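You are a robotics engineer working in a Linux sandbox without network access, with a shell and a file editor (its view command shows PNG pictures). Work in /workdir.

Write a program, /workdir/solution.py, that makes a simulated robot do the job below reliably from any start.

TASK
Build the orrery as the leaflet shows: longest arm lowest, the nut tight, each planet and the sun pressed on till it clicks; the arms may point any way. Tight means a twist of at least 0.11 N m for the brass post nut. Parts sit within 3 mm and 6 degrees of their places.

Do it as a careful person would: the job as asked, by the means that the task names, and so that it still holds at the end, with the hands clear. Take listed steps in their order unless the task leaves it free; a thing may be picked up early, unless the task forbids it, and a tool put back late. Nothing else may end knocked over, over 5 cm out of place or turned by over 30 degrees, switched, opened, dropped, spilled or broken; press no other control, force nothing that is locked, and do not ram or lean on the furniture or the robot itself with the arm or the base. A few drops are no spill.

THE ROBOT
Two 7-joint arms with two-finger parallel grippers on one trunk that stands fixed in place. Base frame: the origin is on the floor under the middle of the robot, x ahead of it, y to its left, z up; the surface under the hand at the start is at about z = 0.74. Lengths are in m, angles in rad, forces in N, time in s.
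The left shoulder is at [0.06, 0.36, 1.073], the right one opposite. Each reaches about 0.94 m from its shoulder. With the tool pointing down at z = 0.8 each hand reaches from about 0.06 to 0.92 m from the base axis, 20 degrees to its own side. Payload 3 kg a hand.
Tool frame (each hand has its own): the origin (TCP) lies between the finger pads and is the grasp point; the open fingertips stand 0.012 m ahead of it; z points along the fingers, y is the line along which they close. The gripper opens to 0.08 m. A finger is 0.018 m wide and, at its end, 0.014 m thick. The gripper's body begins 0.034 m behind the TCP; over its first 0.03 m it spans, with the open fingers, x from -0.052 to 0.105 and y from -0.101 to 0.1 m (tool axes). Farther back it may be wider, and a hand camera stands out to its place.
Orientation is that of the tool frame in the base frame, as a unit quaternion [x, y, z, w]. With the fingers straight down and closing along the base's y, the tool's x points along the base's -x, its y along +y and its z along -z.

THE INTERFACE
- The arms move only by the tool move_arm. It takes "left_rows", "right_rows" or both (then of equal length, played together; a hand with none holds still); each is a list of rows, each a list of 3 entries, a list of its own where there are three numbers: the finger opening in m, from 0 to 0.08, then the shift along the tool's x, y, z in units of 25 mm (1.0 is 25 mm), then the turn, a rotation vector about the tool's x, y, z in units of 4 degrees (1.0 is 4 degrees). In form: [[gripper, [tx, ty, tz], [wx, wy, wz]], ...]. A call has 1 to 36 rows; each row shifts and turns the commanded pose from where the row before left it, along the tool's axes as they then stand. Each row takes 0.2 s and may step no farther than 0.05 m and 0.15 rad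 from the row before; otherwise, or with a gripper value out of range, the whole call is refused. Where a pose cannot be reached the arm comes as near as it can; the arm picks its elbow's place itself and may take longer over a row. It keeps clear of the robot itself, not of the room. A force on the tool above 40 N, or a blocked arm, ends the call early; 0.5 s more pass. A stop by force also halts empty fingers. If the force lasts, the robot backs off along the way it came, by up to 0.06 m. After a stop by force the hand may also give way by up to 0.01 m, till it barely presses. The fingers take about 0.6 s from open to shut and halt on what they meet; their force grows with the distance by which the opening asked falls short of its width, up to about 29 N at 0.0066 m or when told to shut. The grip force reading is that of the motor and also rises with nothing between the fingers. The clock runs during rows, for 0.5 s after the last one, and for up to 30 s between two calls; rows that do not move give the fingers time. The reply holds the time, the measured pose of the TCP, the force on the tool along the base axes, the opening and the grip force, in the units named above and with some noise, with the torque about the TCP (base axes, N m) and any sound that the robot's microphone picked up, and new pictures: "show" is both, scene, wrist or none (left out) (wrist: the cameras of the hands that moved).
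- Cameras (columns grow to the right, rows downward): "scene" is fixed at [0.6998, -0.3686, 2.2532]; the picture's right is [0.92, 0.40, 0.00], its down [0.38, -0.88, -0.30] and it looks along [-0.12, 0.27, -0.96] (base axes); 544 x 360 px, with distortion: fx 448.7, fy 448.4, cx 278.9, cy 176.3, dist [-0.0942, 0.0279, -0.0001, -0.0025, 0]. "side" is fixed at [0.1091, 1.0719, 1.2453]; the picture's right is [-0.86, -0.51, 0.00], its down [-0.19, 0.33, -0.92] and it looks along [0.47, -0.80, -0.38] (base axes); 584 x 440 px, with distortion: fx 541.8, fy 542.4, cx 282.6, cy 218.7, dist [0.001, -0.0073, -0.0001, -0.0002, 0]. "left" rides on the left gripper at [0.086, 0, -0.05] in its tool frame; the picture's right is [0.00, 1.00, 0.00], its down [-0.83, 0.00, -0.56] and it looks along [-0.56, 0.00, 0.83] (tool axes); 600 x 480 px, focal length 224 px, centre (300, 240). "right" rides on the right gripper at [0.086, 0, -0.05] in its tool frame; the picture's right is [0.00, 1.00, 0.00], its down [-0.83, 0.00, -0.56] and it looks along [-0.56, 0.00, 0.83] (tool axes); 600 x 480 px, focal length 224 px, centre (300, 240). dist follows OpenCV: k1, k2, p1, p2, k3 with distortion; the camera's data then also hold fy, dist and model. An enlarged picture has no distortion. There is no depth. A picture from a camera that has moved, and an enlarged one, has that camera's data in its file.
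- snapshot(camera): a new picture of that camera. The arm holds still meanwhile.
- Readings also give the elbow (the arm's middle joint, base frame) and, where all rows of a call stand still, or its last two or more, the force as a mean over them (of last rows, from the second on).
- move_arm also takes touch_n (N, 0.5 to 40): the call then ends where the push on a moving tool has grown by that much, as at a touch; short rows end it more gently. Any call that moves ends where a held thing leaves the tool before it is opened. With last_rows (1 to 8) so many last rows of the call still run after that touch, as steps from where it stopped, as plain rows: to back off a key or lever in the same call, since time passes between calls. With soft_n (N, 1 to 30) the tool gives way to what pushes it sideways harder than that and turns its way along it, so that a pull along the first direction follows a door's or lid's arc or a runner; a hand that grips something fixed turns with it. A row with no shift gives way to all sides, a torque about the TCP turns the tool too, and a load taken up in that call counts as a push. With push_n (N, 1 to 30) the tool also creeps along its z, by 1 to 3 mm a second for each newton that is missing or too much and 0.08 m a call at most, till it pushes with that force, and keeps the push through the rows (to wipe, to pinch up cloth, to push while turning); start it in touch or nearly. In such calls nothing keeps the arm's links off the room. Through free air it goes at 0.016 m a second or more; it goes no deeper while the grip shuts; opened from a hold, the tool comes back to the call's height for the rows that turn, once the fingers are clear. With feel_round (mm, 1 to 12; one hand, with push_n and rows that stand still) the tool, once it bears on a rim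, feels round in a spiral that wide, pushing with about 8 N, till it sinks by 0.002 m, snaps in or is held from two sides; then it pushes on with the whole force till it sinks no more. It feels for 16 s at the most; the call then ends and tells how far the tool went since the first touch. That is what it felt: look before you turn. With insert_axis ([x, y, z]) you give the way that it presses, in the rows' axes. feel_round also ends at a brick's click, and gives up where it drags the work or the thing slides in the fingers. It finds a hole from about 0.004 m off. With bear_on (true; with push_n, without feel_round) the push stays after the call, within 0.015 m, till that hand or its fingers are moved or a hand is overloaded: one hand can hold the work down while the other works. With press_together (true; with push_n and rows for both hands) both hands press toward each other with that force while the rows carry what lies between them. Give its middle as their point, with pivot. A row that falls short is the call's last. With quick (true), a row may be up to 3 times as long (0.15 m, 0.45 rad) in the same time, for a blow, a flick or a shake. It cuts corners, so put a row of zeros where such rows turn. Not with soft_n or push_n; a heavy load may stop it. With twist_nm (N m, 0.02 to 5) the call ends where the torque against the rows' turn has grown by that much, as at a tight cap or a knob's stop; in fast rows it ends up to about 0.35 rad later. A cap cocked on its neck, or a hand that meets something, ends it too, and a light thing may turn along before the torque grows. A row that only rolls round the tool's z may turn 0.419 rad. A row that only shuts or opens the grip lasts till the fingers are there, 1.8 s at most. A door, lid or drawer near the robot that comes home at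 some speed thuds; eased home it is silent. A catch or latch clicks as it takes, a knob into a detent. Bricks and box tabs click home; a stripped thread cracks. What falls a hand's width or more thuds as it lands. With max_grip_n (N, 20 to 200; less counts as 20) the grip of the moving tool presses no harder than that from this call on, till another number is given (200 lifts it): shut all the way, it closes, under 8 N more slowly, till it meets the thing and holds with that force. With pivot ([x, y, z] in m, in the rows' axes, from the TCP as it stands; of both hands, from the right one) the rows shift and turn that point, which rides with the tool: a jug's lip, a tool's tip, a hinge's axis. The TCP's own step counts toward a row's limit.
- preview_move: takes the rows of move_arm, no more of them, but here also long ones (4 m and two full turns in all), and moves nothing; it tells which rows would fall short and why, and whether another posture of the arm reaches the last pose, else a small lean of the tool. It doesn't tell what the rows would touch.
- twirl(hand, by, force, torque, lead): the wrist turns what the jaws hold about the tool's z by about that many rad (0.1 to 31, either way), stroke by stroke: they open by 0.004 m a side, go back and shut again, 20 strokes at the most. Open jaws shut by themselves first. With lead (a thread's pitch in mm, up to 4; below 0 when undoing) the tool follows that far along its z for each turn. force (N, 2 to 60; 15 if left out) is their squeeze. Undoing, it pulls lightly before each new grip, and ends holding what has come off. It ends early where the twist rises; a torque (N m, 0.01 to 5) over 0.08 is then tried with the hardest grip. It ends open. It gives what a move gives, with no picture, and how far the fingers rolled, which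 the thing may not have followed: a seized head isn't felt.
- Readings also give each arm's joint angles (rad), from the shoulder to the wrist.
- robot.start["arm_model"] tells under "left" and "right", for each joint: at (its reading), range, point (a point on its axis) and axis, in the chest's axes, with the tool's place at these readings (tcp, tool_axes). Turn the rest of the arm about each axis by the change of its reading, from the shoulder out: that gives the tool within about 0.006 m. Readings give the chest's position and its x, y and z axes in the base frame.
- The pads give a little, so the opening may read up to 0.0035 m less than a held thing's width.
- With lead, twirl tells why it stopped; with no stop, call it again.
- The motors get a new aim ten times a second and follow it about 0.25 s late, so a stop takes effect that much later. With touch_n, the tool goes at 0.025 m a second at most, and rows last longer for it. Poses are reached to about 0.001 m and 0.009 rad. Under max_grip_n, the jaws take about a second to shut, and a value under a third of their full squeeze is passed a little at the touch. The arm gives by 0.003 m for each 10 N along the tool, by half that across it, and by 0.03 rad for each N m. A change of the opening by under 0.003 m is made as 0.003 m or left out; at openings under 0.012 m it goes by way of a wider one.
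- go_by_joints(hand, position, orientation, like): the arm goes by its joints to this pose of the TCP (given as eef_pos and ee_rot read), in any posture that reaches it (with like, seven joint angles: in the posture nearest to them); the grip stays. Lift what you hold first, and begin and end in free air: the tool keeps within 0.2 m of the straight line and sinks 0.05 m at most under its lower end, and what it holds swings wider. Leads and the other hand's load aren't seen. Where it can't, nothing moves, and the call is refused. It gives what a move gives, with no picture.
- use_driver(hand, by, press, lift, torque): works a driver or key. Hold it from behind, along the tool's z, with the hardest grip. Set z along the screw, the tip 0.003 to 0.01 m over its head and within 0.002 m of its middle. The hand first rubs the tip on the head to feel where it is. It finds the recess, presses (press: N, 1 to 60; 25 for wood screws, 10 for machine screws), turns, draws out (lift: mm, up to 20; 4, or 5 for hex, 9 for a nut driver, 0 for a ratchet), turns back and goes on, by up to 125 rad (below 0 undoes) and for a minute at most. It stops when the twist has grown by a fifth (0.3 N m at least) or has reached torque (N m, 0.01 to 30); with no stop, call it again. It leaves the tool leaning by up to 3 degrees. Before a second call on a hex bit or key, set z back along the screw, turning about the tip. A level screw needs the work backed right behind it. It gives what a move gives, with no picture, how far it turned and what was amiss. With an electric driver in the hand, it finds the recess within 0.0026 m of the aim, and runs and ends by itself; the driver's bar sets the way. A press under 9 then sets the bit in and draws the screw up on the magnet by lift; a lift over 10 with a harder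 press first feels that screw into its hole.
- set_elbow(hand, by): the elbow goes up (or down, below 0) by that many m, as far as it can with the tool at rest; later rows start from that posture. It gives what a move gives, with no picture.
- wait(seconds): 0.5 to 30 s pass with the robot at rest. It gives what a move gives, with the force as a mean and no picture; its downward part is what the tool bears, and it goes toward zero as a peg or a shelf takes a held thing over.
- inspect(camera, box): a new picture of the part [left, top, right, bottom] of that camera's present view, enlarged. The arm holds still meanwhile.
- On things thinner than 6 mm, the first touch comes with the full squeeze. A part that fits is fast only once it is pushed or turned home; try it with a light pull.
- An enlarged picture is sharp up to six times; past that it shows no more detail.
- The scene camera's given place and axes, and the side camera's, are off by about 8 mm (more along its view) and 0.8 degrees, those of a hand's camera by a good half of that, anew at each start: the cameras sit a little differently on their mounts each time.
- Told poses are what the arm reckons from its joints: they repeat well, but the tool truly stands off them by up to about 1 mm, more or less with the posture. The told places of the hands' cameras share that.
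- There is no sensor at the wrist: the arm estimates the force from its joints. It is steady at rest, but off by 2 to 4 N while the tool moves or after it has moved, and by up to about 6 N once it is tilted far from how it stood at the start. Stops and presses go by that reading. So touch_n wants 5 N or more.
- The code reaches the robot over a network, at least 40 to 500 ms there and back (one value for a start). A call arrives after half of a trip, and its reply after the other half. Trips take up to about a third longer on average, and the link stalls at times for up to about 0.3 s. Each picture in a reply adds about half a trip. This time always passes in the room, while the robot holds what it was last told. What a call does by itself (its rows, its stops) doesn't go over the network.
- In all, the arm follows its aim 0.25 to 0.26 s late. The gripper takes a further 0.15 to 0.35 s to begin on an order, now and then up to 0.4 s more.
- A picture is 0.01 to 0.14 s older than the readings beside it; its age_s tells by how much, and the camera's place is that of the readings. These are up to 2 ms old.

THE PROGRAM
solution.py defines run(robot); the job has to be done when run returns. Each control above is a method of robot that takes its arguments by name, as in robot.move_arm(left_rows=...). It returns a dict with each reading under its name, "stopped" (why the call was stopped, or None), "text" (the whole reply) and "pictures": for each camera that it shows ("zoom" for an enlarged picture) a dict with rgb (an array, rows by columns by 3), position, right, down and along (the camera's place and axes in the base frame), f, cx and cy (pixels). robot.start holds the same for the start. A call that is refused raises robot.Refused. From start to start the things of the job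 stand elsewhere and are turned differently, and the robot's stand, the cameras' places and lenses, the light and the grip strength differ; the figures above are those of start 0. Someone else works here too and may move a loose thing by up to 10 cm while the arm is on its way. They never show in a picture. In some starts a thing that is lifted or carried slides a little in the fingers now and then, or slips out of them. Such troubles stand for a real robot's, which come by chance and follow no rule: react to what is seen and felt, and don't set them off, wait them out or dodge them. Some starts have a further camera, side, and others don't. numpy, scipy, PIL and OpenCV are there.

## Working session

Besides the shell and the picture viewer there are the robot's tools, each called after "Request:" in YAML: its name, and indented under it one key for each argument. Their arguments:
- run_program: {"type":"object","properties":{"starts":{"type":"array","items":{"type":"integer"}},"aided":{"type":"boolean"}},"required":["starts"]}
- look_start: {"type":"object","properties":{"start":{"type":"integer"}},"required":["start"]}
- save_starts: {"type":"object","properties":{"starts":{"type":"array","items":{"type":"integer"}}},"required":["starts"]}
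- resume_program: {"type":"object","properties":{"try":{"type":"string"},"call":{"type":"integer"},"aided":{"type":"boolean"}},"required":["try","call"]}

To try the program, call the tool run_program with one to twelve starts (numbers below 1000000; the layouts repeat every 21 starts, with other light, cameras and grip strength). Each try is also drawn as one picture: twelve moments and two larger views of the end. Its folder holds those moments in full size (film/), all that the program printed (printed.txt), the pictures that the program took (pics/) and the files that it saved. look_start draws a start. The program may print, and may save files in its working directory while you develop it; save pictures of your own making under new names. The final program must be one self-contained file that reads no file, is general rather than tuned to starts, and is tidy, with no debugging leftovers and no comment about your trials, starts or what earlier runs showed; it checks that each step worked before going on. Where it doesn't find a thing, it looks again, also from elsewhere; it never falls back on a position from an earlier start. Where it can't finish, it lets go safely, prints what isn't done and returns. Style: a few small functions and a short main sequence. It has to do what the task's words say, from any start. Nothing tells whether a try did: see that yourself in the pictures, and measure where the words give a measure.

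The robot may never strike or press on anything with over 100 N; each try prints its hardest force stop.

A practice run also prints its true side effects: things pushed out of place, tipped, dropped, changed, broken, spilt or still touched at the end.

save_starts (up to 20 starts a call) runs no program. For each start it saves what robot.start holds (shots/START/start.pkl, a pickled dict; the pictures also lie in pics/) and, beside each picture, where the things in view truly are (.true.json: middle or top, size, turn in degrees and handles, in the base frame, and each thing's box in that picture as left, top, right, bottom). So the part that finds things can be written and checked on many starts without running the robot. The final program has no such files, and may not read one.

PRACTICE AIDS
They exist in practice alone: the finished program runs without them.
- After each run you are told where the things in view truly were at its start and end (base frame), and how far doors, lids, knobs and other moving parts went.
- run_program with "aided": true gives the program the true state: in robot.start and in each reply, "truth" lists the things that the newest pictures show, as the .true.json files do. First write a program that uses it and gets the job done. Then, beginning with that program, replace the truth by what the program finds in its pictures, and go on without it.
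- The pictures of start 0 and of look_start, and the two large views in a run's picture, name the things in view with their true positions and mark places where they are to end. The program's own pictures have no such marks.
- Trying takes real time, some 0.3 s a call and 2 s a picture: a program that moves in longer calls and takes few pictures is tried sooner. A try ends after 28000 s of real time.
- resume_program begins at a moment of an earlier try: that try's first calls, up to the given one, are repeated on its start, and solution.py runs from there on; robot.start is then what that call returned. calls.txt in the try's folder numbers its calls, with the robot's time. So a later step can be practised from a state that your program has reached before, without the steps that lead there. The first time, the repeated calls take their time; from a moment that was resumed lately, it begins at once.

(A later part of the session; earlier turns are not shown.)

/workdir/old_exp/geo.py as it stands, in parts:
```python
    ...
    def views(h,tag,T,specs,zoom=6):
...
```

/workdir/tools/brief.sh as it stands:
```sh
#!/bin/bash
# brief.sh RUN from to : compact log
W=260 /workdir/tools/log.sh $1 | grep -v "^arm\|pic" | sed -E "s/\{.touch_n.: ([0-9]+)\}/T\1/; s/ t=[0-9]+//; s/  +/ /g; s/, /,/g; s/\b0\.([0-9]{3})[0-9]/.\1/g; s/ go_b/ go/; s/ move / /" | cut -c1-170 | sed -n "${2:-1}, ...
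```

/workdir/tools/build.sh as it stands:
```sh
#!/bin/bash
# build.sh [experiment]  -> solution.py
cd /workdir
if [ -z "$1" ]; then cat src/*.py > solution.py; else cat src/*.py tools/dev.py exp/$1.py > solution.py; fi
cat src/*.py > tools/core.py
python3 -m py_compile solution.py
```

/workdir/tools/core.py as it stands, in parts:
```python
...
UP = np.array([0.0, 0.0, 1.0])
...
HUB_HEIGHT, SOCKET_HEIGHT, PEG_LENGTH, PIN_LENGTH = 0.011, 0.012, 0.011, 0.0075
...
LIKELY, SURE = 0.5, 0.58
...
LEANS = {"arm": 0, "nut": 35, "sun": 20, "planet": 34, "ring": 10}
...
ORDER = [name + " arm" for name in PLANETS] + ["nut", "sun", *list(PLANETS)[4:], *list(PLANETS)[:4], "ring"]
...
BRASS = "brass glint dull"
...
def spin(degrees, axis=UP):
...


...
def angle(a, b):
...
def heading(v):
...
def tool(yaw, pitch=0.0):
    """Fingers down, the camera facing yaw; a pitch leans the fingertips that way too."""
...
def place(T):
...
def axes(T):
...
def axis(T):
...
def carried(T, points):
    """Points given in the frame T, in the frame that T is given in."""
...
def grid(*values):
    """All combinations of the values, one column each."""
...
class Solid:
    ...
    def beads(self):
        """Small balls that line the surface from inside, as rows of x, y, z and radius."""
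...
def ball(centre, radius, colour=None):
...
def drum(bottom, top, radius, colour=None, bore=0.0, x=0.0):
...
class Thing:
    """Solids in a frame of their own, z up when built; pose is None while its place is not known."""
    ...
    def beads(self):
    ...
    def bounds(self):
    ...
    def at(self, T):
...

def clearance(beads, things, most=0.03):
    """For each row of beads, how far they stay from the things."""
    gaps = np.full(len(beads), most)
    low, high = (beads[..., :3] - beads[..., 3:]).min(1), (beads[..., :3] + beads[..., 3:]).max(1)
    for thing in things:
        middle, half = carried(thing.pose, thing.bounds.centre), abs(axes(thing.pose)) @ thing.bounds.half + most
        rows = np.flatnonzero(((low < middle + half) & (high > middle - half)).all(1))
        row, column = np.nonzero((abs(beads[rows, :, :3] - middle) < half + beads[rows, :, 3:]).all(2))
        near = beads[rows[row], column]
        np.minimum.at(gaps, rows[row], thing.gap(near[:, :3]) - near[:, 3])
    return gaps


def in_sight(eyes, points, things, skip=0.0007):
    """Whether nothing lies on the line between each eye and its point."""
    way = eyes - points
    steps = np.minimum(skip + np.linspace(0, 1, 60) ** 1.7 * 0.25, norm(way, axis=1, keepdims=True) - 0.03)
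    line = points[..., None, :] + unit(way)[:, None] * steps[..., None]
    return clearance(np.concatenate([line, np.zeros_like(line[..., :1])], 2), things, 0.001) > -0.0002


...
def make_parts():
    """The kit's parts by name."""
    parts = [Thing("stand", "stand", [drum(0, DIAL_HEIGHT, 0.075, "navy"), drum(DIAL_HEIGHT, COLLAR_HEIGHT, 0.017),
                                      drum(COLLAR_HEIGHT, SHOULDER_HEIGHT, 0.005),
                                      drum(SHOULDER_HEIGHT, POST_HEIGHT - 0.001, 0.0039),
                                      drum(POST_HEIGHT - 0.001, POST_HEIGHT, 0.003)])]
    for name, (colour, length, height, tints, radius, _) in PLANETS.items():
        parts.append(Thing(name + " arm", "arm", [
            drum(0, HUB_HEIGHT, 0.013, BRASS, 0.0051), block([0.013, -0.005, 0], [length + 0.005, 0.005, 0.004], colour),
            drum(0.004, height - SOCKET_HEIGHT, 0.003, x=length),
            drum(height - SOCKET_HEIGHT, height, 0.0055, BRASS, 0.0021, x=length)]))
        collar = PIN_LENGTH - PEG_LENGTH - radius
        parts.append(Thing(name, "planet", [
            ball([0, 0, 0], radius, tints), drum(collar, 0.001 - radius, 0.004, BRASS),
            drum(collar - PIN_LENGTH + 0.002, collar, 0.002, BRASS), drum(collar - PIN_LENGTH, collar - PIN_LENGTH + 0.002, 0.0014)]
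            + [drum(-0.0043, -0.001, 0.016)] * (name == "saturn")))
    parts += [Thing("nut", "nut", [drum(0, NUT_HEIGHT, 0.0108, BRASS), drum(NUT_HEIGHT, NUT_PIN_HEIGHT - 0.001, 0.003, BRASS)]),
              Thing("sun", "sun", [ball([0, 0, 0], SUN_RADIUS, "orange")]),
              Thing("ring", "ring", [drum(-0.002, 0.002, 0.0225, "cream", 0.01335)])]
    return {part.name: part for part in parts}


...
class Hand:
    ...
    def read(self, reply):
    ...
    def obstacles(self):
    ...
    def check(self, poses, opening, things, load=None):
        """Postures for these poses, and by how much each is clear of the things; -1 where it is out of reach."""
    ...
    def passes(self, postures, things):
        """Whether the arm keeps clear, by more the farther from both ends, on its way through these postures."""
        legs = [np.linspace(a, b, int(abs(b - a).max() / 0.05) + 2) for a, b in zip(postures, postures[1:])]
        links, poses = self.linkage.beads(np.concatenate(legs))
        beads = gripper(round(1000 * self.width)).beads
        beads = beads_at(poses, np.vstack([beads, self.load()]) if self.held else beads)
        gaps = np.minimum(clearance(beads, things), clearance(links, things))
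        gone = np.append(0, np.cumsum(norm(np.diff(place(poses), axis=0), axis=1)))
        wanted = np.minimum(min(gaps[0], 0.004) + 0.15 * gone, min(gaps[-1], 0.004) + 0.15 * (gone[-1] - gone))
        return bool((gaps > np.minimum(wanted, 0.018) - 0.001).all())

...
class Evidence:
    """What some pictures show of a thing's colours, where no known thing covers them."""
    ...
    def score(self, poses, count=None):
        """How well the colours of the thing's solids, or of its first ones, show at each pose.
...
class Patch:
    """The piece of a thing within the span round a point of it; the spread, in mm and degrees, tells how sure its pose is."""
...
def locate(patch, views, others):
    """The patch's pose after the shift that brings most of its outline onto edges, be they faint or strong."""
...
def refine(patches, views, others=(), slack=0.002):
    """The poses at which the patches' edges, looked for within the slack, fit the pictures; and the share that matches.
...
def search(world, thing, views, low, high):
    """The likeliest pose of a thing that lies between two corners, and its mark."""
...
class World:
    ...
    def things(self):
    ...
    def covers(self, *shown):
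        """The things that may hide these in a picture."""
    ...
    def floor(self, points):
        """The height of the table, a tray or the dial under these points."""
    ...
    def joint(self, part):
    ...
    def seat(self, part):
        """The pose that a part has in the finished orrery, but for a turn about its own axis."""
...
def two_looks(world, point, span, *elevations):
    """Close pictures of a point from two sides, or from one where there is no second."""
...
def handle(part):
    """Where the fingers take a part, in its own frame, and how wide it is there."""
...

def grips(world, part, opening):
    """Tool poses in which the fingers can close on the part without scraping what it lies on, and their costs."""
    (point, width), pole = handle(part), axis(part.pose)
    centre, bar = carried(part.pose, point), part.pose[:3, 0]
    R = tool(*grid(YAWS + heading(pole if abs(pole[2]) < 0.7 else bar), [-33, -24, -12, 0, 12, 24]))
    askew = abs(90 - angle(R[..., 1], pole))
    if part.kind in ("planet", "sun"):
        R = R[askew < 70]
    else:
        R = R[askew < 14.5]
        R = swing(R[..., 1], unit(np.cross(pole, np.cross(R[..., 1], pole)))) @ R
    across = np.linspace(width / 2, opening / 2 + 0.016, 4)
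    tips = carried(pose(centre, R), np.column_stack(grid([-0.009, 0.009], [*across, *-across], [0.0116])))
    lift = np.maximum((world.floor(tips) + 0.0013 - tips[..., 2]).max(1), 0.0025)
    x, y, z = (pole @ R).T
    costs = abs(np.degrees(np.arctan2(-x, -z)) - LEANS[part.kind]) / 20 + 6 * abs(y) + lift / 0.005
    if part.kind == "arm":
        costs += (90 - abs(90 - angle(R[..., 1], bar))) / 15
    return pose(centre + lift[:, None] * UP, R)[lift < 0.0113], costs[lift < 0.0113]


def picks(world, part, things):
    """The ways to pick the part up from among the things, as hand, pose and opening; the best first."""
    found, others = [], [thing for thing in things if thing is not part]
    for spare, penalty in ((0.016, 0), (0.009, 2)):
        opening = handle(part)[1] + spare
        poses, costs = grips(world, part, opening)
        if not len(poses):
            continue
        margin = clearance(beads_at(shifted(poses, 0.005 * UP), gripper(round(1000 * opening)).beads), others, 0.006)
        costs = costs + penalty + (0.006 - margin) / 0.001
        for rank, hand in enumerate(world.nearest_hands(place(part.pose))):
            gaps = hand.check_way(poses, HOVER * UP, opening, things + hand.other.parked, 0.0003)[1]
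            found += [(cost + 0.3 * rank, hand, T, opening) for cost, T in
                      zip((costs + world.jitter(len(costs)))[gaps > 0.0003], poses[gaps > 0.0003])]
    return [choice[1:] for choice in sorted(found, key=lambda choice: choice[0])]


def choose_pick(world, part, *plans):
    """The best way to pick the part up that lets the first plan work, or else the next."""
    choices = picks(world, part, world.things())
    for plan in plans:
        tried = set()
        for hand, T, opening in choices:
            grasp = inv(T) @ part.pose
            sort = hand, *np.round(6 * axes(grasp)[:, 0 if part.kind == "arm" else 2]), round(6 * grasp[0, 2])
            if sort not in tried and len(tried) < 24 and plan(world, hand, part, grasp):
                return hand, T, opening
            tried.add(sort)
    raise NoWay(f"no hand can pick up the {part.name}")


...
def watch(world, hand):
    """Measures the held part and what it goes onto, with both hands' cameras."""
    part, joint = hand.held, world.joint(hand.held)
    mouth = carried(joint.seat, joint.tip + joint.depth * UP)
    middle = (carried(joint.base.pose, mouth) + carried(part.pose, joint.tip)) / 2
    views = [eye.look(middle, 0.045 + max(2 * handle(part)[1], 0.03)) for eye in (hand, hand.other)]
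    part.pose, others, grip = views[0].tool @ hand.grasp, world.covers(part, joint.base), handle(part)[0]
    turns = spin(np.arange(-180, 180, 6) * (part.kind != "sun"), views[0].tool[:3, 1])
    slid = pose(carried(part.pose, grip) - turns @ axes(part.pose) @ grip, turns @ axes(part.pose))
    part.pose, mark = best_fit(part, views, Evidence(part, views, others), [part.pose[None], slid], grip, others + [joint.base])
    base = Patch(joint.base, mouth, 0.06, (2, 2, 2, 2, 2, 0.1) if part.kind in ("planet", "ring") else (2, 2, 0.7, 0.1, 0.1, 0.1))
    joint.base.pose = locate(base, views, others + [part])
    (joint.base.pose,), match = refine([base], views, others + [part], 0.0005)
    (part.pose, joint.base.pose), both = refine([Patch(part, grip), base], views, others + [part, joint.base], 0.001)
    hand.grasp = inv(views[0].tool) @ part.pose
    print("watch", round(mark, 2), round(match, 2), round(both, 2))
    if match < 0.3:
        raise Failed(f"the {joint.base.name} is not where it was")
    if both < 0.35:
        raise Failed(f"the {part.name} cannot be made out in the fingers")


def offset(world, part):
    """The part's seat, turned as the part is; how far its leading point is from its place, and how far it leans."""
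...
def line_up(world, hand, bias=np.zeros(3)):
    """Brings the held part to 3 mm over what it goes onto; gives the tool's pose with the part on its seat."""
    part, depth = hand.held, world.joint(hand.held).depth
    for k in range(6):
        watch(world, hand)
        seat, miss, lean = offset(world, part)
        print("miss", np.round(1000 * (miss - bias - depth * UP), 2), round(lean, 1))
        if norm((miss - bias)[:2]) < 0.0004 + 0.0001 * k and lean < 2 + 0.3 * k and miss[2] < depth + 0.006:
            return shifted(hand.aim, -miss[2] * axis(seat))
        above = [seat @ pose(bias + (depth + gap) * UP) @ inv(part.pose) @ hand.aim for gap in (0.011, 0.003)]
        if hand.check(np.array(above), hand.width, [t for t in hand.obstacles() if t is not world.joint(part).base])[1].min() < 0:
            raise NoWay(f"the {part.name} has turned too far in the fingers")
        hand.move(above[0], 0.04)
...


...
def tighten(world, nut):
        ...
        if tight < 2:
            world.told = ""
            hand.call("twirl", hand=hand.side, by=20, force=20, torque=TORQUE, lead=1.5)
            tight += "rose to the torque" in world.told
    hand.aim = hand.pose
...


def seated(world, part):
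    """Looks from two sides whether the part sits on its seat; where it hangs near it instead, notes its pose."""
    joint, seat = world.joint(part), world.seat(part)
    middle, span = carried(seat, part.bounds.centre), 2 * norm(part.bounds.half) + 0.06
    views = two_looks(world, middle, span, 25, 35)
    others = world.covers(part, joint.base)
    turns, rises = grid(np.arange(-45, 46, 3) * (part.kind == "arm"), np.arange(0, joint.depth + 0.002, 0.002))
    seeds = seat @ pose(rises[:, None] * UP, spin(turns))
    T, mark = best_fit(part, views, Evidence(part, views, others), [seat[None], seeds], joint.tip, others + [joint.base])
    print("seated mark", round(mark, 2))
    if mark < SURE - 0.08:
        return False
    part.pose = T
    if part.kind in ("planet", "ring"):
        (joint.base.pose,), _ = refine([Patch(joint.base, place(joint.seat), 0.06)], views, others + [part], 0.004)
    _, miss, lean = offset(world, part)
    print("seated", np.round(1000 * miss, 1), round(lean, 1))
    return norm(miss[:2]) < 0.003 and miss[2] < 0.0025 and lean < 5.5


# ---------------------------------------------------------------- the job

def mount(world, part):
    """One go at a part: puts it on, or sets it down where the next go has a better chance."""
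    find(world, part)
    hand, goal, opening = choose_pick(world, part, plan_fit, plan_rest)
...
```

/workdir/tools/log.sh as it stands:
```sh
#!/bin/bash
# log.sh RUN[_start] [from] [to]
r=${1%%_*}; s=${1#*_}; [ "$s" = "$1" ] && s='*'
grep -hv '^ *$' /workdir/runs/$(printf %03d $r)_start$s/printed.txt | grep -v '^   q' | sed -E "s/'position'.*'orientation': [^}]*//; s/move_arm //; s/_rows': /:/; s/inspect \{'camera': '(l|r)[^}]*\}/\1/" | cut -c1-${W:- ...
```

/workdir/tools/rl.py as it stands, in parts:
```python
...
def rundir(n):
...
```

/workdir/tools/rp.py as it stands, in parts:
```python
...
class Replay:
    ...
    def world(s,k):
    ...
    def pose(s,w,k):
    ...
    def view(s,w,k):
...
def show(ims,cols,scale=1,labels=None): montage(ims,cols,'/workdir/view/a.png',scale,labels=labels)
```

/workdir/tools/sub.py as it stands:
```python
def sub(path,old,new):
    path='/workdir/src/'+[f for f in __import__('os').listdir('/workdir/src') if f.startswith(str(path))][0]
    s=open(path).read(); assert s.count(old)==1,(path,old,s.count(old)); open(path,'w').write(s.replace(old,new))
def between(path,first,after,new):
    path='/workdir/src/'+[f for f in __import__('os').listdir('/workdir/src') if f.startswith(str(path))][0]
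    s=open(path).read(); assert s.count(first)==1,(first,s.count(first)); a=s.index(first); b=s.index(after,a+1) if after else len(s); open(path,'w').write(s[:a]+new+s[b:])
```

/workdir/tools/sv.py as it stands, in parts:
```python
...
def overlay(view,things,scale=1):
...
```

View /workdir/view/a.png

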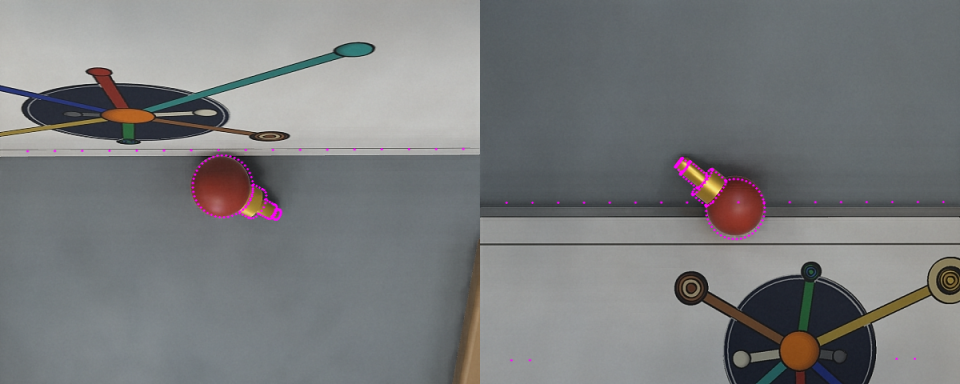

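```bash
cd /workdir/tools; cat > e.py <<'EOF'
from sub import *
between(60,"    across = np.linspace(width / 2","def picks",'''    k, aside = grid(np.arange(len(R)), [0, 0.0045, -0.0045])
    R, centres = R[k], centre + aside[:, None] * R[k, :, 0]
    across = np.linspace(width / 2, opening / 2 + 0.016, 4)
    tips = carried(pose(centres, R), np.column_stack(grid([-0.009, 0.009], [*across, *-across], [0.0116])))
    lift = np.maximum((world.floor(tips) + 0.0013 - tips[..., 2]).max(1), 0.0025)
    poses = pose(centres + lift[:, None] * UP, R)
    (x, y, z), (beside, _, ahead) = (pole @ R).T, carried(inv(poses), centre).T
    costs = abs(np.degrees(np.arctan2(-x, -z)) - LEANS[part.kind]) / 20 + 6 * abs(y) + lift / 0.005 + abs(aside) / 0.002
    if part.kind == "arm":
        costs += (90 - abs(90 - angle(R[..., 1], bar))) / 15
    on_pads = (abs(beside) < 0.007) & (ahead < 0.0105)
    return poses[on_pads], costs[on_pads]


''')
EOF
python3 e.py; ./build.sh; cat > t.py <<'EOF'
from rp import *
import time
R=Replay('46_1'); w=R.world(38)
for n in ORDER[10:]:
    t=time.time(); p=w.parts[n]; c=picks(w,p,w.things()); t1=time.time()
    print(n,len(c),[(h.side,np.round(1000*place(inv(T)@p.pose),1),np.round(axis(inv(T)@p.pose),2),o) for h,T,o in c[:1]],round(t1-t,1))
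EOF
python3 t.py; cd ..; python3 tools/mk.py 46_1 483 "EACH=140"
```

```text
mars 0 [] 1.5
earth 41 [('left', array([-2.2, -0. ,  4.9]), array([-0.5 ,  0.68, -0.54]), np.float64(0.035))] 2.8
venus 286 [('right', array([-2.9,  0. ,  6.5]), array([-0.59, -0.47, -0.66]), np.float64(0.034))] 2.0
mercury 250 [('left', array([-0. ,  0. ,  5.6]), array([-0.81,  0.47, -0.35]), np.float64(0.03))] 1.6
neptune 131 [('right', array([-1.1,  0. ,  5.4]), array([-0.37,  0.8 , -0.47]), np.float64(0.037000000000000005))] 0.9
uranus 375 [('left', array([ 0. , -0. ,  9.6]), array([-0.9 , -0.  , -0.44]), np.float64(0.038))] 3.1
saturn 676 [('right', array([1. , 0. , 2.3]), array([-0.48,  0.01, -0.88]), np.float64(0.048))] 4.5
jupiter 283 [('left', array([-0. ,  0. ,  2.5]), array([-0.58, -0.58, -0.57]), np.float64(0.048))] 3.7
ring 784 [('right', array([ 0.7, -0. ,  3.4]), array([-0.2 , -0.  , -0.98]), np.float64(0.061))] 3.1
```

```bash
cd /workdir/tools && cat > e.py <<'EOF'
from sub import *
between(60,"def grips","    askew =",'''def grips(world, part, opening, fine):
    """Tool poses in which the fingers can close on the part without scraping what it lies on, and their costs."""
    (point, width), pole = handle(part), axis(part.pose)
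    centre, bar = carried(part.pose, point), part.pose[:3, 0]
    yaws, pitches = grid(np.arange(0, 360, 4 if fine else 15), np.linspace(-33, 33, 12 if fine else 7))
    R = tool(yaws + heading(pole if abs(pole[2]) < 0.7 else bar), pitches)
''')
sub(60,"[0, 0.0045, -0.0045])","np.linspace(-0.006, 0.006, 7) if fine else [0])")
sub(60,'''    for spare, penalty in ((0.016, 0), (0.009, 2)):
        opening = handle(part)[1] + spare
        poses, costs = grips(world, part, opening)
        if not len(poses):
''','''    for spare, penalty, fine in ((0.016, 0, False), (0.009, 2, False), (0.008, 0, True)):
        opening = handle(part)[1] + spare
        poses, costs = grips(world, part, opening, fine)
        if not len(poses) or fine and found:
''')
EOF
python3 e.py; ./build.sh; python3 t.py
```

```text
mars 4 [('right', array([1. , 0. , 7.7]), array([-0.68,  0.74,  0.02]), np.float64(0.023))] 16.4
earth 11 [('left', array([-0.8,  0. ,  4.2]), array([-0.61,  0.68, -0.41]), np.float64(0.035))] 1.3
venus 104 [('right', array([-1.1,  0. ,  5.8]), array([-0.73, -0.47, -0.51]), np.float64(0.034))] 0.9
mercury 98 [('left', array([0. , 0. , 5.6]), array([-0.81,  0.47, -0.35]), np.float64(0.03))] 0.8
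neptune 40 [('right', array([-1. ,  0. ,  5.3]), array([-0.38,  0.8 , -0.47]), np.float64(0.037000000000000005))] 0.5
uranus 120 [('left', array([ 0. , -0. ,  9.6]), array([-0.9 , -0.  , -0.44]), np.float64(0.038))] 1.3
saturn 258 [('right', array([ 1.4, -0. ,  2.1]), array([-0.61,  0.01, -0.79]), np.float64(0.048))] 1.9
jupiter 107 [('left', array([-0. ,  0. ,  2.5]), array([-0.58, -0.58, -0.57]), np.float64(0.048))] 1.5
ring 294 [('right', array([ 0.6, -0. ,  3.3]), array([-0.18, -0.  , -0.98]), np.float64(0.061))] 1.2
```

```bash
cd /workdir/tools && cat > e.py <<'EOF'
from sub import *
sub(60,"def picks(world, part, things):","def picks(world, part, things, fine=False):")
sub(60,"for spare, penalty, fine in ((0.016, 0, False), (0.009, 2, False), (0.008, 0, True)):","for spare, penalty in [(0.016, 0), (0.009, 2)][fine:]:")
sub(60,"if not len(poses) or fine and found:","if not len(poses):")
sub(60,"choices = picks(world, part, world.things())","choices = picks(world, part, world.things()) or picks(world, part, world.things(), fine=True)")
sub(70,'''    turns = spin(np.arange(-180, 180, 6) * (part.kind != "sun"), views[0].tool[:3, 1])
''','''    about_y, about_x = grid(np.arange(-180, 180, 6) * (part.kind != "sun"), np.arange(-60, 61, 10) if part.kind == "planet" else [0])
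    turns = spin(about_y, views[0].tool[:3, 1]) @ spin(about_x, views[0].tool[:3, 0])
''')
sub(70,'''        if hand.check(np.array(above), hand.width, [t for t in hand.obstacles() if t is not world.joint(part).base])[1].min() < 0:
''','''        things = [thing for thing in hand.obstacles() if thing is not world.joint(part).base]
        if lean > 25 or hand.check(np.array(above), hand.width, things)[1].min() < 0:
''')
EOF
python3 e.py; cd ..; python3 tools/mk.py 46_1 483 "EACH=140"
```

```text
(no output)
```

Request:
resume_program:
  try: "046_start1"
  call: 483
  aided: true

```text
start 1: the program ran to its end; ended at 1502 s after 140 calls; force stops 0; side effects: none; picture: runs/047_start1/film.png
truly, at the start (base frame, m): orrery stand middle [0.602, 0.115, 0.811], turned 12.0 degrees; blue neptune arm middle [0.58, 0.342, 0.808], turned 0.0 degrees; teal uranus arm middle [0.568, -0.102, 0.802], turned 0.0 degrees; yellow saturn arm middle [0.655, 0.392, 0.796], turned 180.0 degrees; brown jupiter arm middle [0.909, -0.241, 0.78], turned -89.0 degrees; red mars arm middle [0.518, 0.442, 0.787], turned 0.0 degrees; green earth arm middle [0.608, -0.151, 0.781], turned -14.0 degrees; white venus arm middle [0.644, 0.283, 0.767], turned 163.0 degrees; grey mercury arm middle [0.45, -0.194, 0.771], turned -141.0 degrees; cream planet ring middle [0.723, -0.272, 0.76], turned -90.0 degrees; blue neptune ball middle [0.471, -0.346, 0.748], turned -21.0 degrees; teal uranus ball middle [0.574, 0.282, 0.749], turned -3.0 degrees; yellow saturn ball middle [0.537, -0.03, 0.758], turned 61.0 degrees; brown jupiter ball middle [0.525, 0.258, 0.753], turned -17.0 degrees; red mars ball middle [0.776, -0.012, 0.746], turned -163.0 degrees; green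 earth ball middle [0.49, 0.227, 0.747], turned 124.0 degrees
truly, at the end (base frame, m): orrery stand middle [0.61, 0.111, 0.811], turned 5.0 degrees; blue neptune arm middle [0.501, 0.12, 0.835], turned 176.0 degrees; teal uranus arm middle [0.521, 0.073, 0.841], turned -156.0 degrees; yellow saturn arm middle [0.549, 0.161, 0.847], turned 140.0 degrees; brown jupiter arm middle [0.556, 0.088, 0.851], turned -156.0 degrees; red mars arm middle [0.57, 0.134, 0.861], turned 150.0 degrees; green earth arm middle [0.58, 0.092, 0.866], turned -146.0 degrees; white venus arm middle [0.632, 0.101, 0.874], turned -25.0 degrees; grey mercury arm middle [0.593, 0.11, 0.879], turned -177.0 degrees; cream planet ring middle [0.723, -0.272, 0.76], turned -90.0 degrees; blue neptune ball middle [0.471, -0.346, 0.748], turned -21.0 degrees; teal uranus ball middle [0.574, 0.282, 0.749], turned -3.0 degrees; yellow saturn ball middle [0.537, -0.03, 0.758], turned 61.0 degrees; brown jupiter ball middle [0.525, 0.258, 0.753], turned -17.0 degrees; red mars ball middle [0.524, 0.161, 0.903], turned -68.0 degrees; green earth ball middle [0.49, 0.227, 0.747], turned 124.0 degrees
616 t=1493 L go_b  [0.5186, 0.3085, 1.073] y30 p-20 F [1, 0, -2] w 0.0155  
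#617 pic48 left  
#618 t=1496 L go_b  [0.5177, 0.1911, 1.0734] y30 p-20 F [0, 2, -1] w 0.0155  
#619 pic49 left  
#620 t=1498 L go_b  [0.6896, 0.1916, 1.0734] y30 p-20 F [-1, 0, -2] w 0.0155  
#621 pic50 left  
#622 t=1501 L go_b  [0.7593, 0.1325, 1.0757] y30 p-0 F [-2, 0, -2] w 0.0155  
#623 pic51 left  
FAILED Budget()
```

```bash
cd /workdir && tools/brief.sh 47 1 100
```

```text
STEP mars at call 483
#484 L go [.339,.380,1.1205] y-0 p0 F [1,1,-1] w .049 
#485 R go [.739,-.011,.883] y-0 p20 F [0,-1,-1] w .049 
#487 R go [.760,-.015,.887] y-165 p-0 F [1,-1,0] w .049 
close mars 0.78
#489 R [.760,-.015,.887] y-165 p-0 F [2,-1,0] w .024 cpu19 
#490 R go [.775,-0.008,.855] y-1 p33 F [0,-1,0] w .024 
#491 R go [.775,-.006,.816] y-1 p33 F [1,-1,0] w .024 
#492 R T9 [0.775,-.007,.756] y-1 p33 F [0,-2,1] w .024 
#493 R [0.775,-.007,.756] y-1 p33 F [1,-1,2] w 0.016 
#494 R T12 [.775,-.008,.815] y-1 p33 F [0,-1,1] w 0.016 
#495 R go [.610,-.122,.825] y30 p31 F [0,0,0] w 0.016 
#496 R T9 [.610,-.121,.765] y30 p31 F [1,-2,2] w 0.016 
#497 R [.610,-.121,.765] y30 p31 F [1,-2,1] w 0.027 
#498 R [.589,-.133,.803] y30 p31 F [-1,0,0] w 0.027 
#499 R go [.582,-.142,.897] y30 p20 F [1,-2,-1] w 0.027 
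#501 R go [.623,-.124,0.901] y180 p10 F [1,-1,0] w 0.027 
close mars 0.74
#503 R [.623,-.125,.900] y180 p10 F [2,-1,0] w 0.031 cpu3 
#504 R go [.613,-.119,0.825] y78 p-33 F [1,-1,0] w 0.031 
#505 R T9 [.612,-.119,.765] y78 p-33 F [1,-1,0] w 0.031 
#506 R [.612,-.119,.765] y78 p-33 F [1,-1,0] w .013 
#507 R T12 [.613,-.119,.824] y78 p-33 F [1,0,-1] w .013 
#508 L [.339,.380,1.1204] y-0 p0 F [0,1,-1] w .015 
#509 L go [.540,.206,.867] y60 p-89 F [0,3,-3] w .015 
#511 L [.525,.183,.865] y61 p-88 F [2,3,-4] w .015 
#512 L [.516,.165,.864] y61 p-88 F [3,1,-3] w .015 
#513 L [.517,.165,.864] y61 p-88 F [5,-1,-3] w .004 
#514 R go [.521,.160,1.0316] y123 p37 F [1,0,0] w .013 
#515 R go [.521,.161,.941] y123 p37 F [2,0,0] w .013 
watch 0.51 0.89 0.63
miss [-0.32 -2.89 21.43] 2.5
#518 R [.518,.157,.931] y123 p38 F [0,-1,-1] w .013 
#519 R [.519,.157,.922] y123 p38 F [0,-1,0] w .013 
watch 0.55 0.88 0.7
miss [-0.42 0.23 4.97] 2.3
#522 R [.518,.159,.929] y123 p36 F [1,0,-2] w .013 
#523 R [.518,.159,.921] y123 p36 F [1,0,1] w .013 
watch 0.57 0.8 0.66
miss [ 0.31 -0.01 2.99] 0.2
#526 R [.518,.159,.918] y123 p36 F [2,-1,0] w .013 
#527 R [.519,.158,.917] y123 p36 F [1,-1,0] w .013 
#528 R [.519,.158,.916] y123 p36 F [1,-1,2] w .013 
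#529 R [.519,.159,.915] y123 p36 F [1,0,3] w .013 
#530 R [.519,0.159,0.914] y123 p36 F [0,0,5] w .013 
#531 R [.519,.159,.913] y123 p36 F [0,-1,6] w .013 
#532 R [.519,.159,.910] y123 p36 F [0,0,4] w .013 
#533 R [.519,.159,.909] y123 p36 F [0,-1,5] w .013 ['heard: snap']
#534 R [.519,.158,0.91] y123 p36 F [1,0,0] w .013 
#535 R [.519,0.159,.911] y123 p36 F [1,0,-1] w .024 
#536 R [.532,.135,.947] y123 p36 F [0,-1,-1] w .024 
#537 L [.517,.166,.864] y61 p-88 F [2,0,-2] w .015 
#538 L [.537,.205,.866] y61 p-88 F [2,-1,-2] w .015 
#539 R go [.339,-.380,1.1201] y0 p-0 F [1,-1,-1] w .024 
#540 L go [.561,0.075,1.0653] y45 p10 F [0,2,0] w .015 
dial 0.75 [.610 .111 .759]
#542 L go [.454,.120,.999] y30 p26 F [0,2,2] w .015 cpu2 
#544 L go [.493,.212,1.0361] y-60 p30 F [-1,1,0] w .015 
seated mark 0.5
#546 L go [.496,.198,1.0432] y-60 p20 F [0,2,-1] w .015 
#548 L go [.524,0.165,1.0474] y165 p10 F [-1,1,-1] w .015 
close mars 0.44
#550 L go [.451,.168,1.0731] y-180 p-20 F [-1,2,-1] w .015 
#552 L go [.696,.349,.961] y-135 p40 F [0,0,-2] w .015 
#554 L go [.481,.573,1.0729] y-120 p-20 F [0,0,-1] w .015 
#556 L go [.772,.573,1.0734] y-120 p-20 F [-2,2,0] w .015 
#558 L go [.771,0.375,1.0732] y-120 p-20 F [-1,2,0] w .015 
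#560 L go [.481,.375,1.0734] y-120 p-20 F [1,2,2] w .015 
#562 L go [.481,.176,1.0739] y-120 p-20 F [-1,2,0] w .015 
#564 L go [.764,.270,1.0745] y-45 p-0 F [-3,1,0] w .015 
#566 L go [.771,.065,1.0976] y-45 p14 F [-2,3,1] w .015 
#568 L go [.557,-.010,1.0734] y-45 p-20 F [2,1,-1] w .015 
#570 L go [.340,.380,1.1198] y-0 p-0 F [2,2,-1] w .015 
#571 R go [.576,-.164,1.0732] y0 p-21 F [0,-1,-1] w .024 
#573 R go [.772,-.108,1.0732] y120 p-20 F [1,-2,-2] w .024 
#575 R go [.772,-.306,1.0733] y120 p-20 F [0,-1,-1] w .024 
#577 R go [.481,-.305,1.0731] y120 p-20 F [1,-2,-1] w .024 
#579 L go [.535,.282,0.871] y-90 p20 F [0,2,-1] w .015 cpu2 
#581 L go [.527,.239,.914] y45 p10 F [-1,3,-1] w .015 
#582 L go [.526,.239,.874] y45 p10 F [0,2,1] w .015 
close mars 0.32
#584 L go [0.527,.239,.874] y45 p10 F [0,2,1] w .015 cpu3 
#586 L go [.527,0.24,.914] y45 p10 F [-1,1,-2] w .015 
#587 L go [.568,.256,.870] y-165 p20 F [-1,2,-2] w .015 
close mars 0.22
#589 L go [.568,.256,0.871] y-165 p20 F [-1,2,-2] w .015 cpu3 
#591 L go [.529,0.238,.915] y60 p10 F [0,1,0] w .015 
#592 L go [.529,.237,.874] y60 p10 F [-2,1,1] w .015 
close mars 0.27
#594 L go [.494,.682,1.0731] y60 p-20 F [0,1,0] w .015 
#596 L go [.650,.688,1.0737] y75 p-20 F [-1,0,-1] w .015 
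#598 L go [.775,.658,1.0601] y135 p-34 F [-2,2,-1] w .015 
#600 L go [.774,.565,1.073] y120 p-20 F [0,3,1] w .015 
#602 L go [.602,.565,1.074] y120 p-20 F [0,1,0] w .015 
#604 L go [.430,.566,1.0728] y120 p-20 F [1,1,0] w .015 
#606 L go [.430,.448,1.0736] y120 p-20 F [-1,4,0] w .015 
#608 L go [0.603,.449,1.073] y120 p-20 F [-1,2,-1] w .015 
#610 L go [.789,.455,1.0726] y105 p-20 F [-3,1,-1] w .015 
#612 L go [.759,.250,1.0748] y30 p-0 F [0,3,-2] w .015 
#614 L go [.689,.308,1.0745] y30 p-20 F [0,1,-3] w .015 
```

```bash
cd /workdir/tools && cat > e.py <<'EOF'
from sub import *
between(15,"def clearance","def in_sight",'''def clearances(beads, things, most=0.03):
    """How far each row of beads stays from each thing, up to most."""
    gaps = np.full((len(things), len(beads)), most)
    low, high = (beads[..., :3] - beads[..., 3:]).min(1), (beads[..., :3] + beads[..., 3:]).max(1)
    for thing, gap in zip(things, gaps):
        middle, half = carried(thing.pose, thing.bounds.centre), abs(axes(thing.pose)) @ thing.bounds.half + most
        rows = np.flatnonzero(((low < middle + half) & (high > middle - half)).all(1))
        row, column = np.nonzero((abs(beads[rows, :, :3] - middle) < half + beads[rows, :, 3:]).all(2))
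        near = beads[rows[row], column]
        np.minimum.at(gap, rows[row], thing.gap(near[:, :3]) - near[:, 3])
    return gaps


def clearance(beads, things, most=0.03):
    return clearances(beads, things, most).min(0, initial=most)


''')
sub(30,"gaps = np.minimum(clearance(beads, things), clearance(links, things))","gaps = np.minimum(clearances(beads, things), clearances(links, things))")
sub(30,"        wanted = np.minimum(min(gaps[0], 0.004) + 0.15 * gone, min(gaps[-1], 0.004) + 0.15 * (gone[-1] - gone))\n",
       "        first, last = np.minimum(gaps[:, [0, -1], None], 0.004).transpose(1, 0, 2)\n        wanted = np.minimum(first + 0.15 * gone, last + 0.15 * (gone[-1] - gone))\n")
EOF
python3 e.py; ./build.sh; grep -n "^#5\(1[067]\|2[45]\|4[135]\) " ../runs/047_start1/printed.txt | tr '\n' ' '; cat > t.py <<'EOF'
from rp import *
R=Replay('47_1'); ims=[]
for k in (5,6,7,12,13,14):
    w=R.world(k+(k==12)); v=R.view(w,k); ims.append(overlay(v,[w.parts['mars'],w.parts['mars arm']]+[w.parts[n] for n in ORDER[:8] if k==12]))
show(ims,3,.8)
EOF
python3 t.py
```

```text
30:#510 pic5 left   37:#516 pic6 right   38:#517 pic7 left   49:#524 pic10 right   50:#525 pic11 left   68:#541 pic12 left   79:#543 pic13 left   81:#545 pic14 left   
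```

View /workdir/view/a.png

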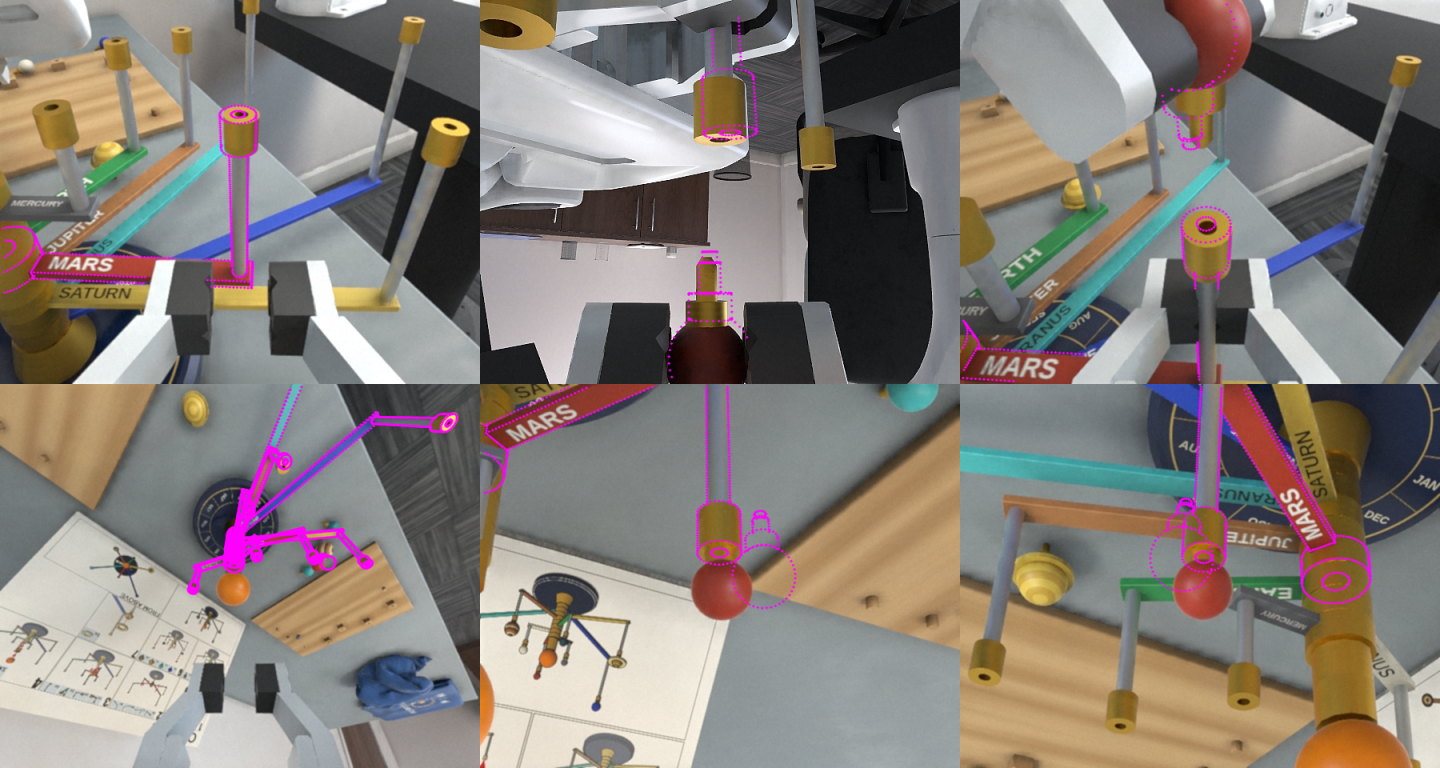

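```bash
cd /workdir/tools && cat > e.py <<'EOF'
from sub import *
sub(15,'''        parts.append(Thing(name, "planet", [
            ball([0, 0, 0], radius, tints), drum(collar, 0.001 - radius, 0.004, BRASS),
            drum(collar - PIN_LENGTH + 0.002, collar, 0.002, BRASS), drum(collar - PIN_LENGTH, collar - PIN_LENGTH + 0.002, 0.0014)]
            + [drum(-0.0043, -0.001, 0.016)] * (name == "saturn")))
''','''        tip, flange = collar - PIN_LENGTH, [drum(-0.0043, -0.001, 0.016)] * (name == "saturn")
        parts.append(Thing(name, "planet", [ball([0, 0, 0], radius, tints), *flange, drum(collar, 0.001 - radius, 0.004, BRASS),
                                            drum(tip + 0.002, collar, 0.002, BRASS), drum(tip, tip + 0.002, 0.0014)]))
''')
between(70,"def seated",None,'''def seated(world, part):
    """Looks from two sides whether the part sits on its seat; where it hangs over it instead, notes its pose."""
    joint = world.joint(part)
    views = two_looks(world, carried(world.seat(part), part.bounds.centre), 2 * norm(part.bounds.half) + 0.06, 25, 35)
    others = world.covers(part, joint.base)
    if part.kind in ("planet", "ring"):
        base = Patch(joint.base, place(joint.seat), 0.06, (2, 2, 2, 2, 2, 0.1))
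        joint.base.pose = locate(base, views, others + [part.at(world.seat(part))])
        (joint.base.pose,), _ = refine([base], views, others + [part.at(world.seat(part))], 0.0005)
    turns, rises = grid(np.arange(-45, 46, 3) * (part.kind == "arm"), np.arange(0, joint.depth + 0.002, 0.002))
    seeds, evidence = world.seat(part) @ pose(rises[:, None] * UP, spin(turns)), Evidence(part, views)
    count = 1 if part.kind == "planet" else None
    patch = Patch(part.at(seeds[evidence.score(seeds, count).argmax()]), np.zeros(3), spread=(1.5, 1.5, 2, 2, 2, 2))
    patch.thing.pose = locate(patch, views, others + [joint.base])
    for slack in (0.003 * (part.kind == "arm"), 0):
        (patch.thing.pose,), match = refine([patch], views, others + [joint.base], slack)
    mark = 0.5 * match + 0.7 * evidence.score(patch.thing.pose[None], count)[0] + 0.2 * ("snap" in world.told)
    print("seated mark", round(mark, 2), round(match, 2))
    if mark < LIKELY:
        return False
    part.pose = patch.thing.pose
    _, miss, lean = offset(world, part)
    print("seated", np.round(1000 * miss, 1), round(lean, 1))
    return norm(miss[:2]) < 0.003 and miss[2] < 0.0025 and lean < 5.5
''')
sub(90,'''        try:
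            if part.kind == "arm":''','''        world.told = ""
        try:
            if part.kind == "arm":''')
EOF
python3 e.py; ./build.sh; cat > t.py <<'EOF'
from rp import *
import core
def test(run,k,name):
    R=Replay(run); w=R.world(k); V=[R.view(w,k),R.view(w,k+1)]; core.two_looks=lambda *a:V; print(name,seated(w,w.parts[name]))
test('47_1',13,'mars')
for run in ('41_1','42_1','46_1'):
    L=open(rundir(run)+'/printed.txt').read().split('\n')
    for i,l in enumerate(L):
        if l.startswith('STEP'): name=l[5:l.index(' at')]
        if l.startswith('seated mark'): test(run,int(re.search(r'pic(\d+)',L[i-1])[1])-1,name)
EOF
python3 t.py | paste - - -
```

```text
seated mark 0.8 0.72	seated [-0.5 -0.6 -0.2] 3.0	mars True
seated mark 0.55 0.44	seated [-0.2  0.5  1.1] 1.3	neptune arm True
seated mark 0.88 0.87	seated [-1.2  0.1  0.9] 2.7	uranus arm True
seated mark 0.9 0.91	seated [-1.9  0.2  1.2] 2.8	saturn arm True
seated mark 0.79 0.69	seated [-1.6  0.9  0.4] 2.3	jupiter arm True
seated mark 0.81 0.77	seated [-0.8  0.7  0.5] 2.4	mars arm True
seated mark 0.79 0.7	seated [-0.8  0.3  1. ] 2.4	earth arm True
seated mark 0.87 0.83	seated [0.9 0.5 1.5] 2.1	venus arm True
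seated mark 0.79 0.76	seated [-1.  -0.6  1.1] 2.3	mercury arm True
seated mark 0.87 0.85	seated [ 1.5 -0.4  0.2] 0.5	nut True
seated mark 0.8 0.79	seated [-0.3  0.2  0.6] 0.0	sun True
```

```bash
cd /workdir/tools && cat > e.py <<'EOF'
from sub import *
sub(70,'''    turns, rises = grid(np.arange(-45, 46, 3) * (part.kind == "arm"), np.arange(0, joint.depth + 0.002, 0.002))
    seeds, evidence = world.seat(part) @ pose(rises[:, None] * UP, spin(turns)), Evidence(part, views)
''','''    turns = spin(np.arange(-45, 46, 1.5)) @ spin(2, [0, 1, 0]) if part.kind == "arm" else np.eye(3)[None]
    rises = np.arange(0, joint.depth + 0.002, 0.002)[:, None, None] * UP
    seeds, evidence = world.seat(part) @ pose(rises, turns).reshape(-1, 4, 4), Evidence(part, views)
''')
sub(70,'''return norm(miss[:2]) < 0.003 and miss[2] < 0.0025 and lean < 5.5''','''return norm(miss[:2]) < 0.004 and miss[2] < (0.0035 if part.kind == "arm" else 0.0022) and lean < (5 if part.kind == "ring" else 10)''')
EOF
python3 e.py; ./build.sh; python3 t.py | paste - - - | head -3; cd ..; python3 tools/mk.py 46_1 483 "EACH=140"
```

```text
seated mark 0.8 0.72	seated [-0.5 -0.6 -0.2] 3.0	mars True
seated mark 0.84 0.84	seated [-1.6  0.4  0.9] 3.0	neptune arm True
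seated mark 0.88 0.87	seated [-1.2  0.1  0.9] 2.7	uranus arm True
```

Request:
resume_program:
  try: "046_start1"
  call: 483
  aided: true

```text
start 1: the program ran to its end; ended at 1669 s after 200 calls; force stops 0; side effects: orrery earth arm is still touched; orrery earth is still touched; picture: runs/048_start1/film.png
truly, at the start (base frame, m): orrery stand middle [0.602, 0.115, 0.811], turned 12.0 degrees; blue neptune arm middle [0.58, 0.342, 0.808], turned 0.0 degrees; teal uranus arm middle [0.568, -0.102, 0.802], turned 0.0 degrees; yellow saturn arm middle [0.655, 0.392, 0.796], turned 180.0 degrees; brown jupiter arm middle [0.909, -0.241, 0.78], turned -89.0 degrees; red mars arm middle [0.518, 0.442, 0.787], turned 0.0 degrees; green earth arm middle [0.608, -0.151, 0.781], turned -14.0 degrees; white venus arm middle [0.644, 0.283, 0.767], turned 163.0 degrees; grey mercury arm middle [0.45, -0.194, 0.771], turned -141.0 degrees; cream planet ring middle [0.723, -0.272, 0.76], turned -90.0 degrees; blue neptune ball middle [0.471, -0.346, 0.748], turned -21.0 degrees; teal uranus ball middle [0.574, 0.282, 0.749], turned -3.0 degrees; yellow saturn ball middle [0.537, -0.03, 0.758], turned 61.0 degrees; brown jupiter ball middle [0.525, 0.258, 0.753], turned -17.0 degrees; red mars ball middle [0.776, -0.012, 0.746], turned -163.0 degrees; green earth ball middle [0.49, 0.227, 0.747], turned 124.0 degrees
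truly, at the end (base frame, m): orrery stand middle [0.602, 0.115, 0.811], turned 12.0 degrees; blue neptune arm middle [0.493, 0.116, 0.835], turned 180.0 degrees; teal uranus arm middle [0.516, 0.071, 0.841], turned -152.0 degrees; yellow saturn arm middle [0.534, 0.156, 0.846], turned 148.0 degrees; brown jupiter arm middle [0.549, 0.089, 0.851], turned -153.0 degrees; red mars arm middle [0.563, 0.14, 0.861], turned 146.0 degrees; green earth arm middle [0.57, 0.099, 0.866], turned -153.0 degrees; white venus arm middle [0.627, 0.114, 0.874], turned -2.0 degrees; grey mercury arm middle [0.588, 0.123, 0.88], turned 150.0 degrees; cream planet ring middle [0.723, -0.272, 0.76], turned -90.0 degrees; blue neptune ball middle [0.471, -0.346, 0.748], turned -21.0 degrees; teal uranus ball middle [0.574, 0.282, 0.749], turned -3.0 degrees; yellow saturn ball middle [0.537, -0.03, 0.758], turned 61.0 degrees; brown jupiter ball middle [0.525, 0.258, 0.753], turned -17.0 degrees; red mars ball middle [0.518, 0.169, 0.904], turned -58.0 degrees; green earth ball middle [0.528, 0.08, 0.91], turned 152.0 degrees
=1665 L move  [0.5232, 0.0829, 0.9205] y-33 p35 F [-1, 3, 1] w 0.0175  
#680 t=1666 L move  [0.5229, 0.0828, 0.9197] y-33 p35 F [-2, 2, 2] w 0.0175  
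#681 t=1667 L move  [0.5226, 0.0831, 0.9192] y-33 p35 F [-2, 2, 6] w 0.0175  
#682 t=1668 L move  [0.5227, 0.083, 0.919] y-33 p35 F [-2, 2, 7] w 0.0175  
#683 t=1669 L move  [0.5225, 0.0832, 0.9185] y-33 p35 F [-3, 2, 11] w 0.0175  
FAILED Budget()
```

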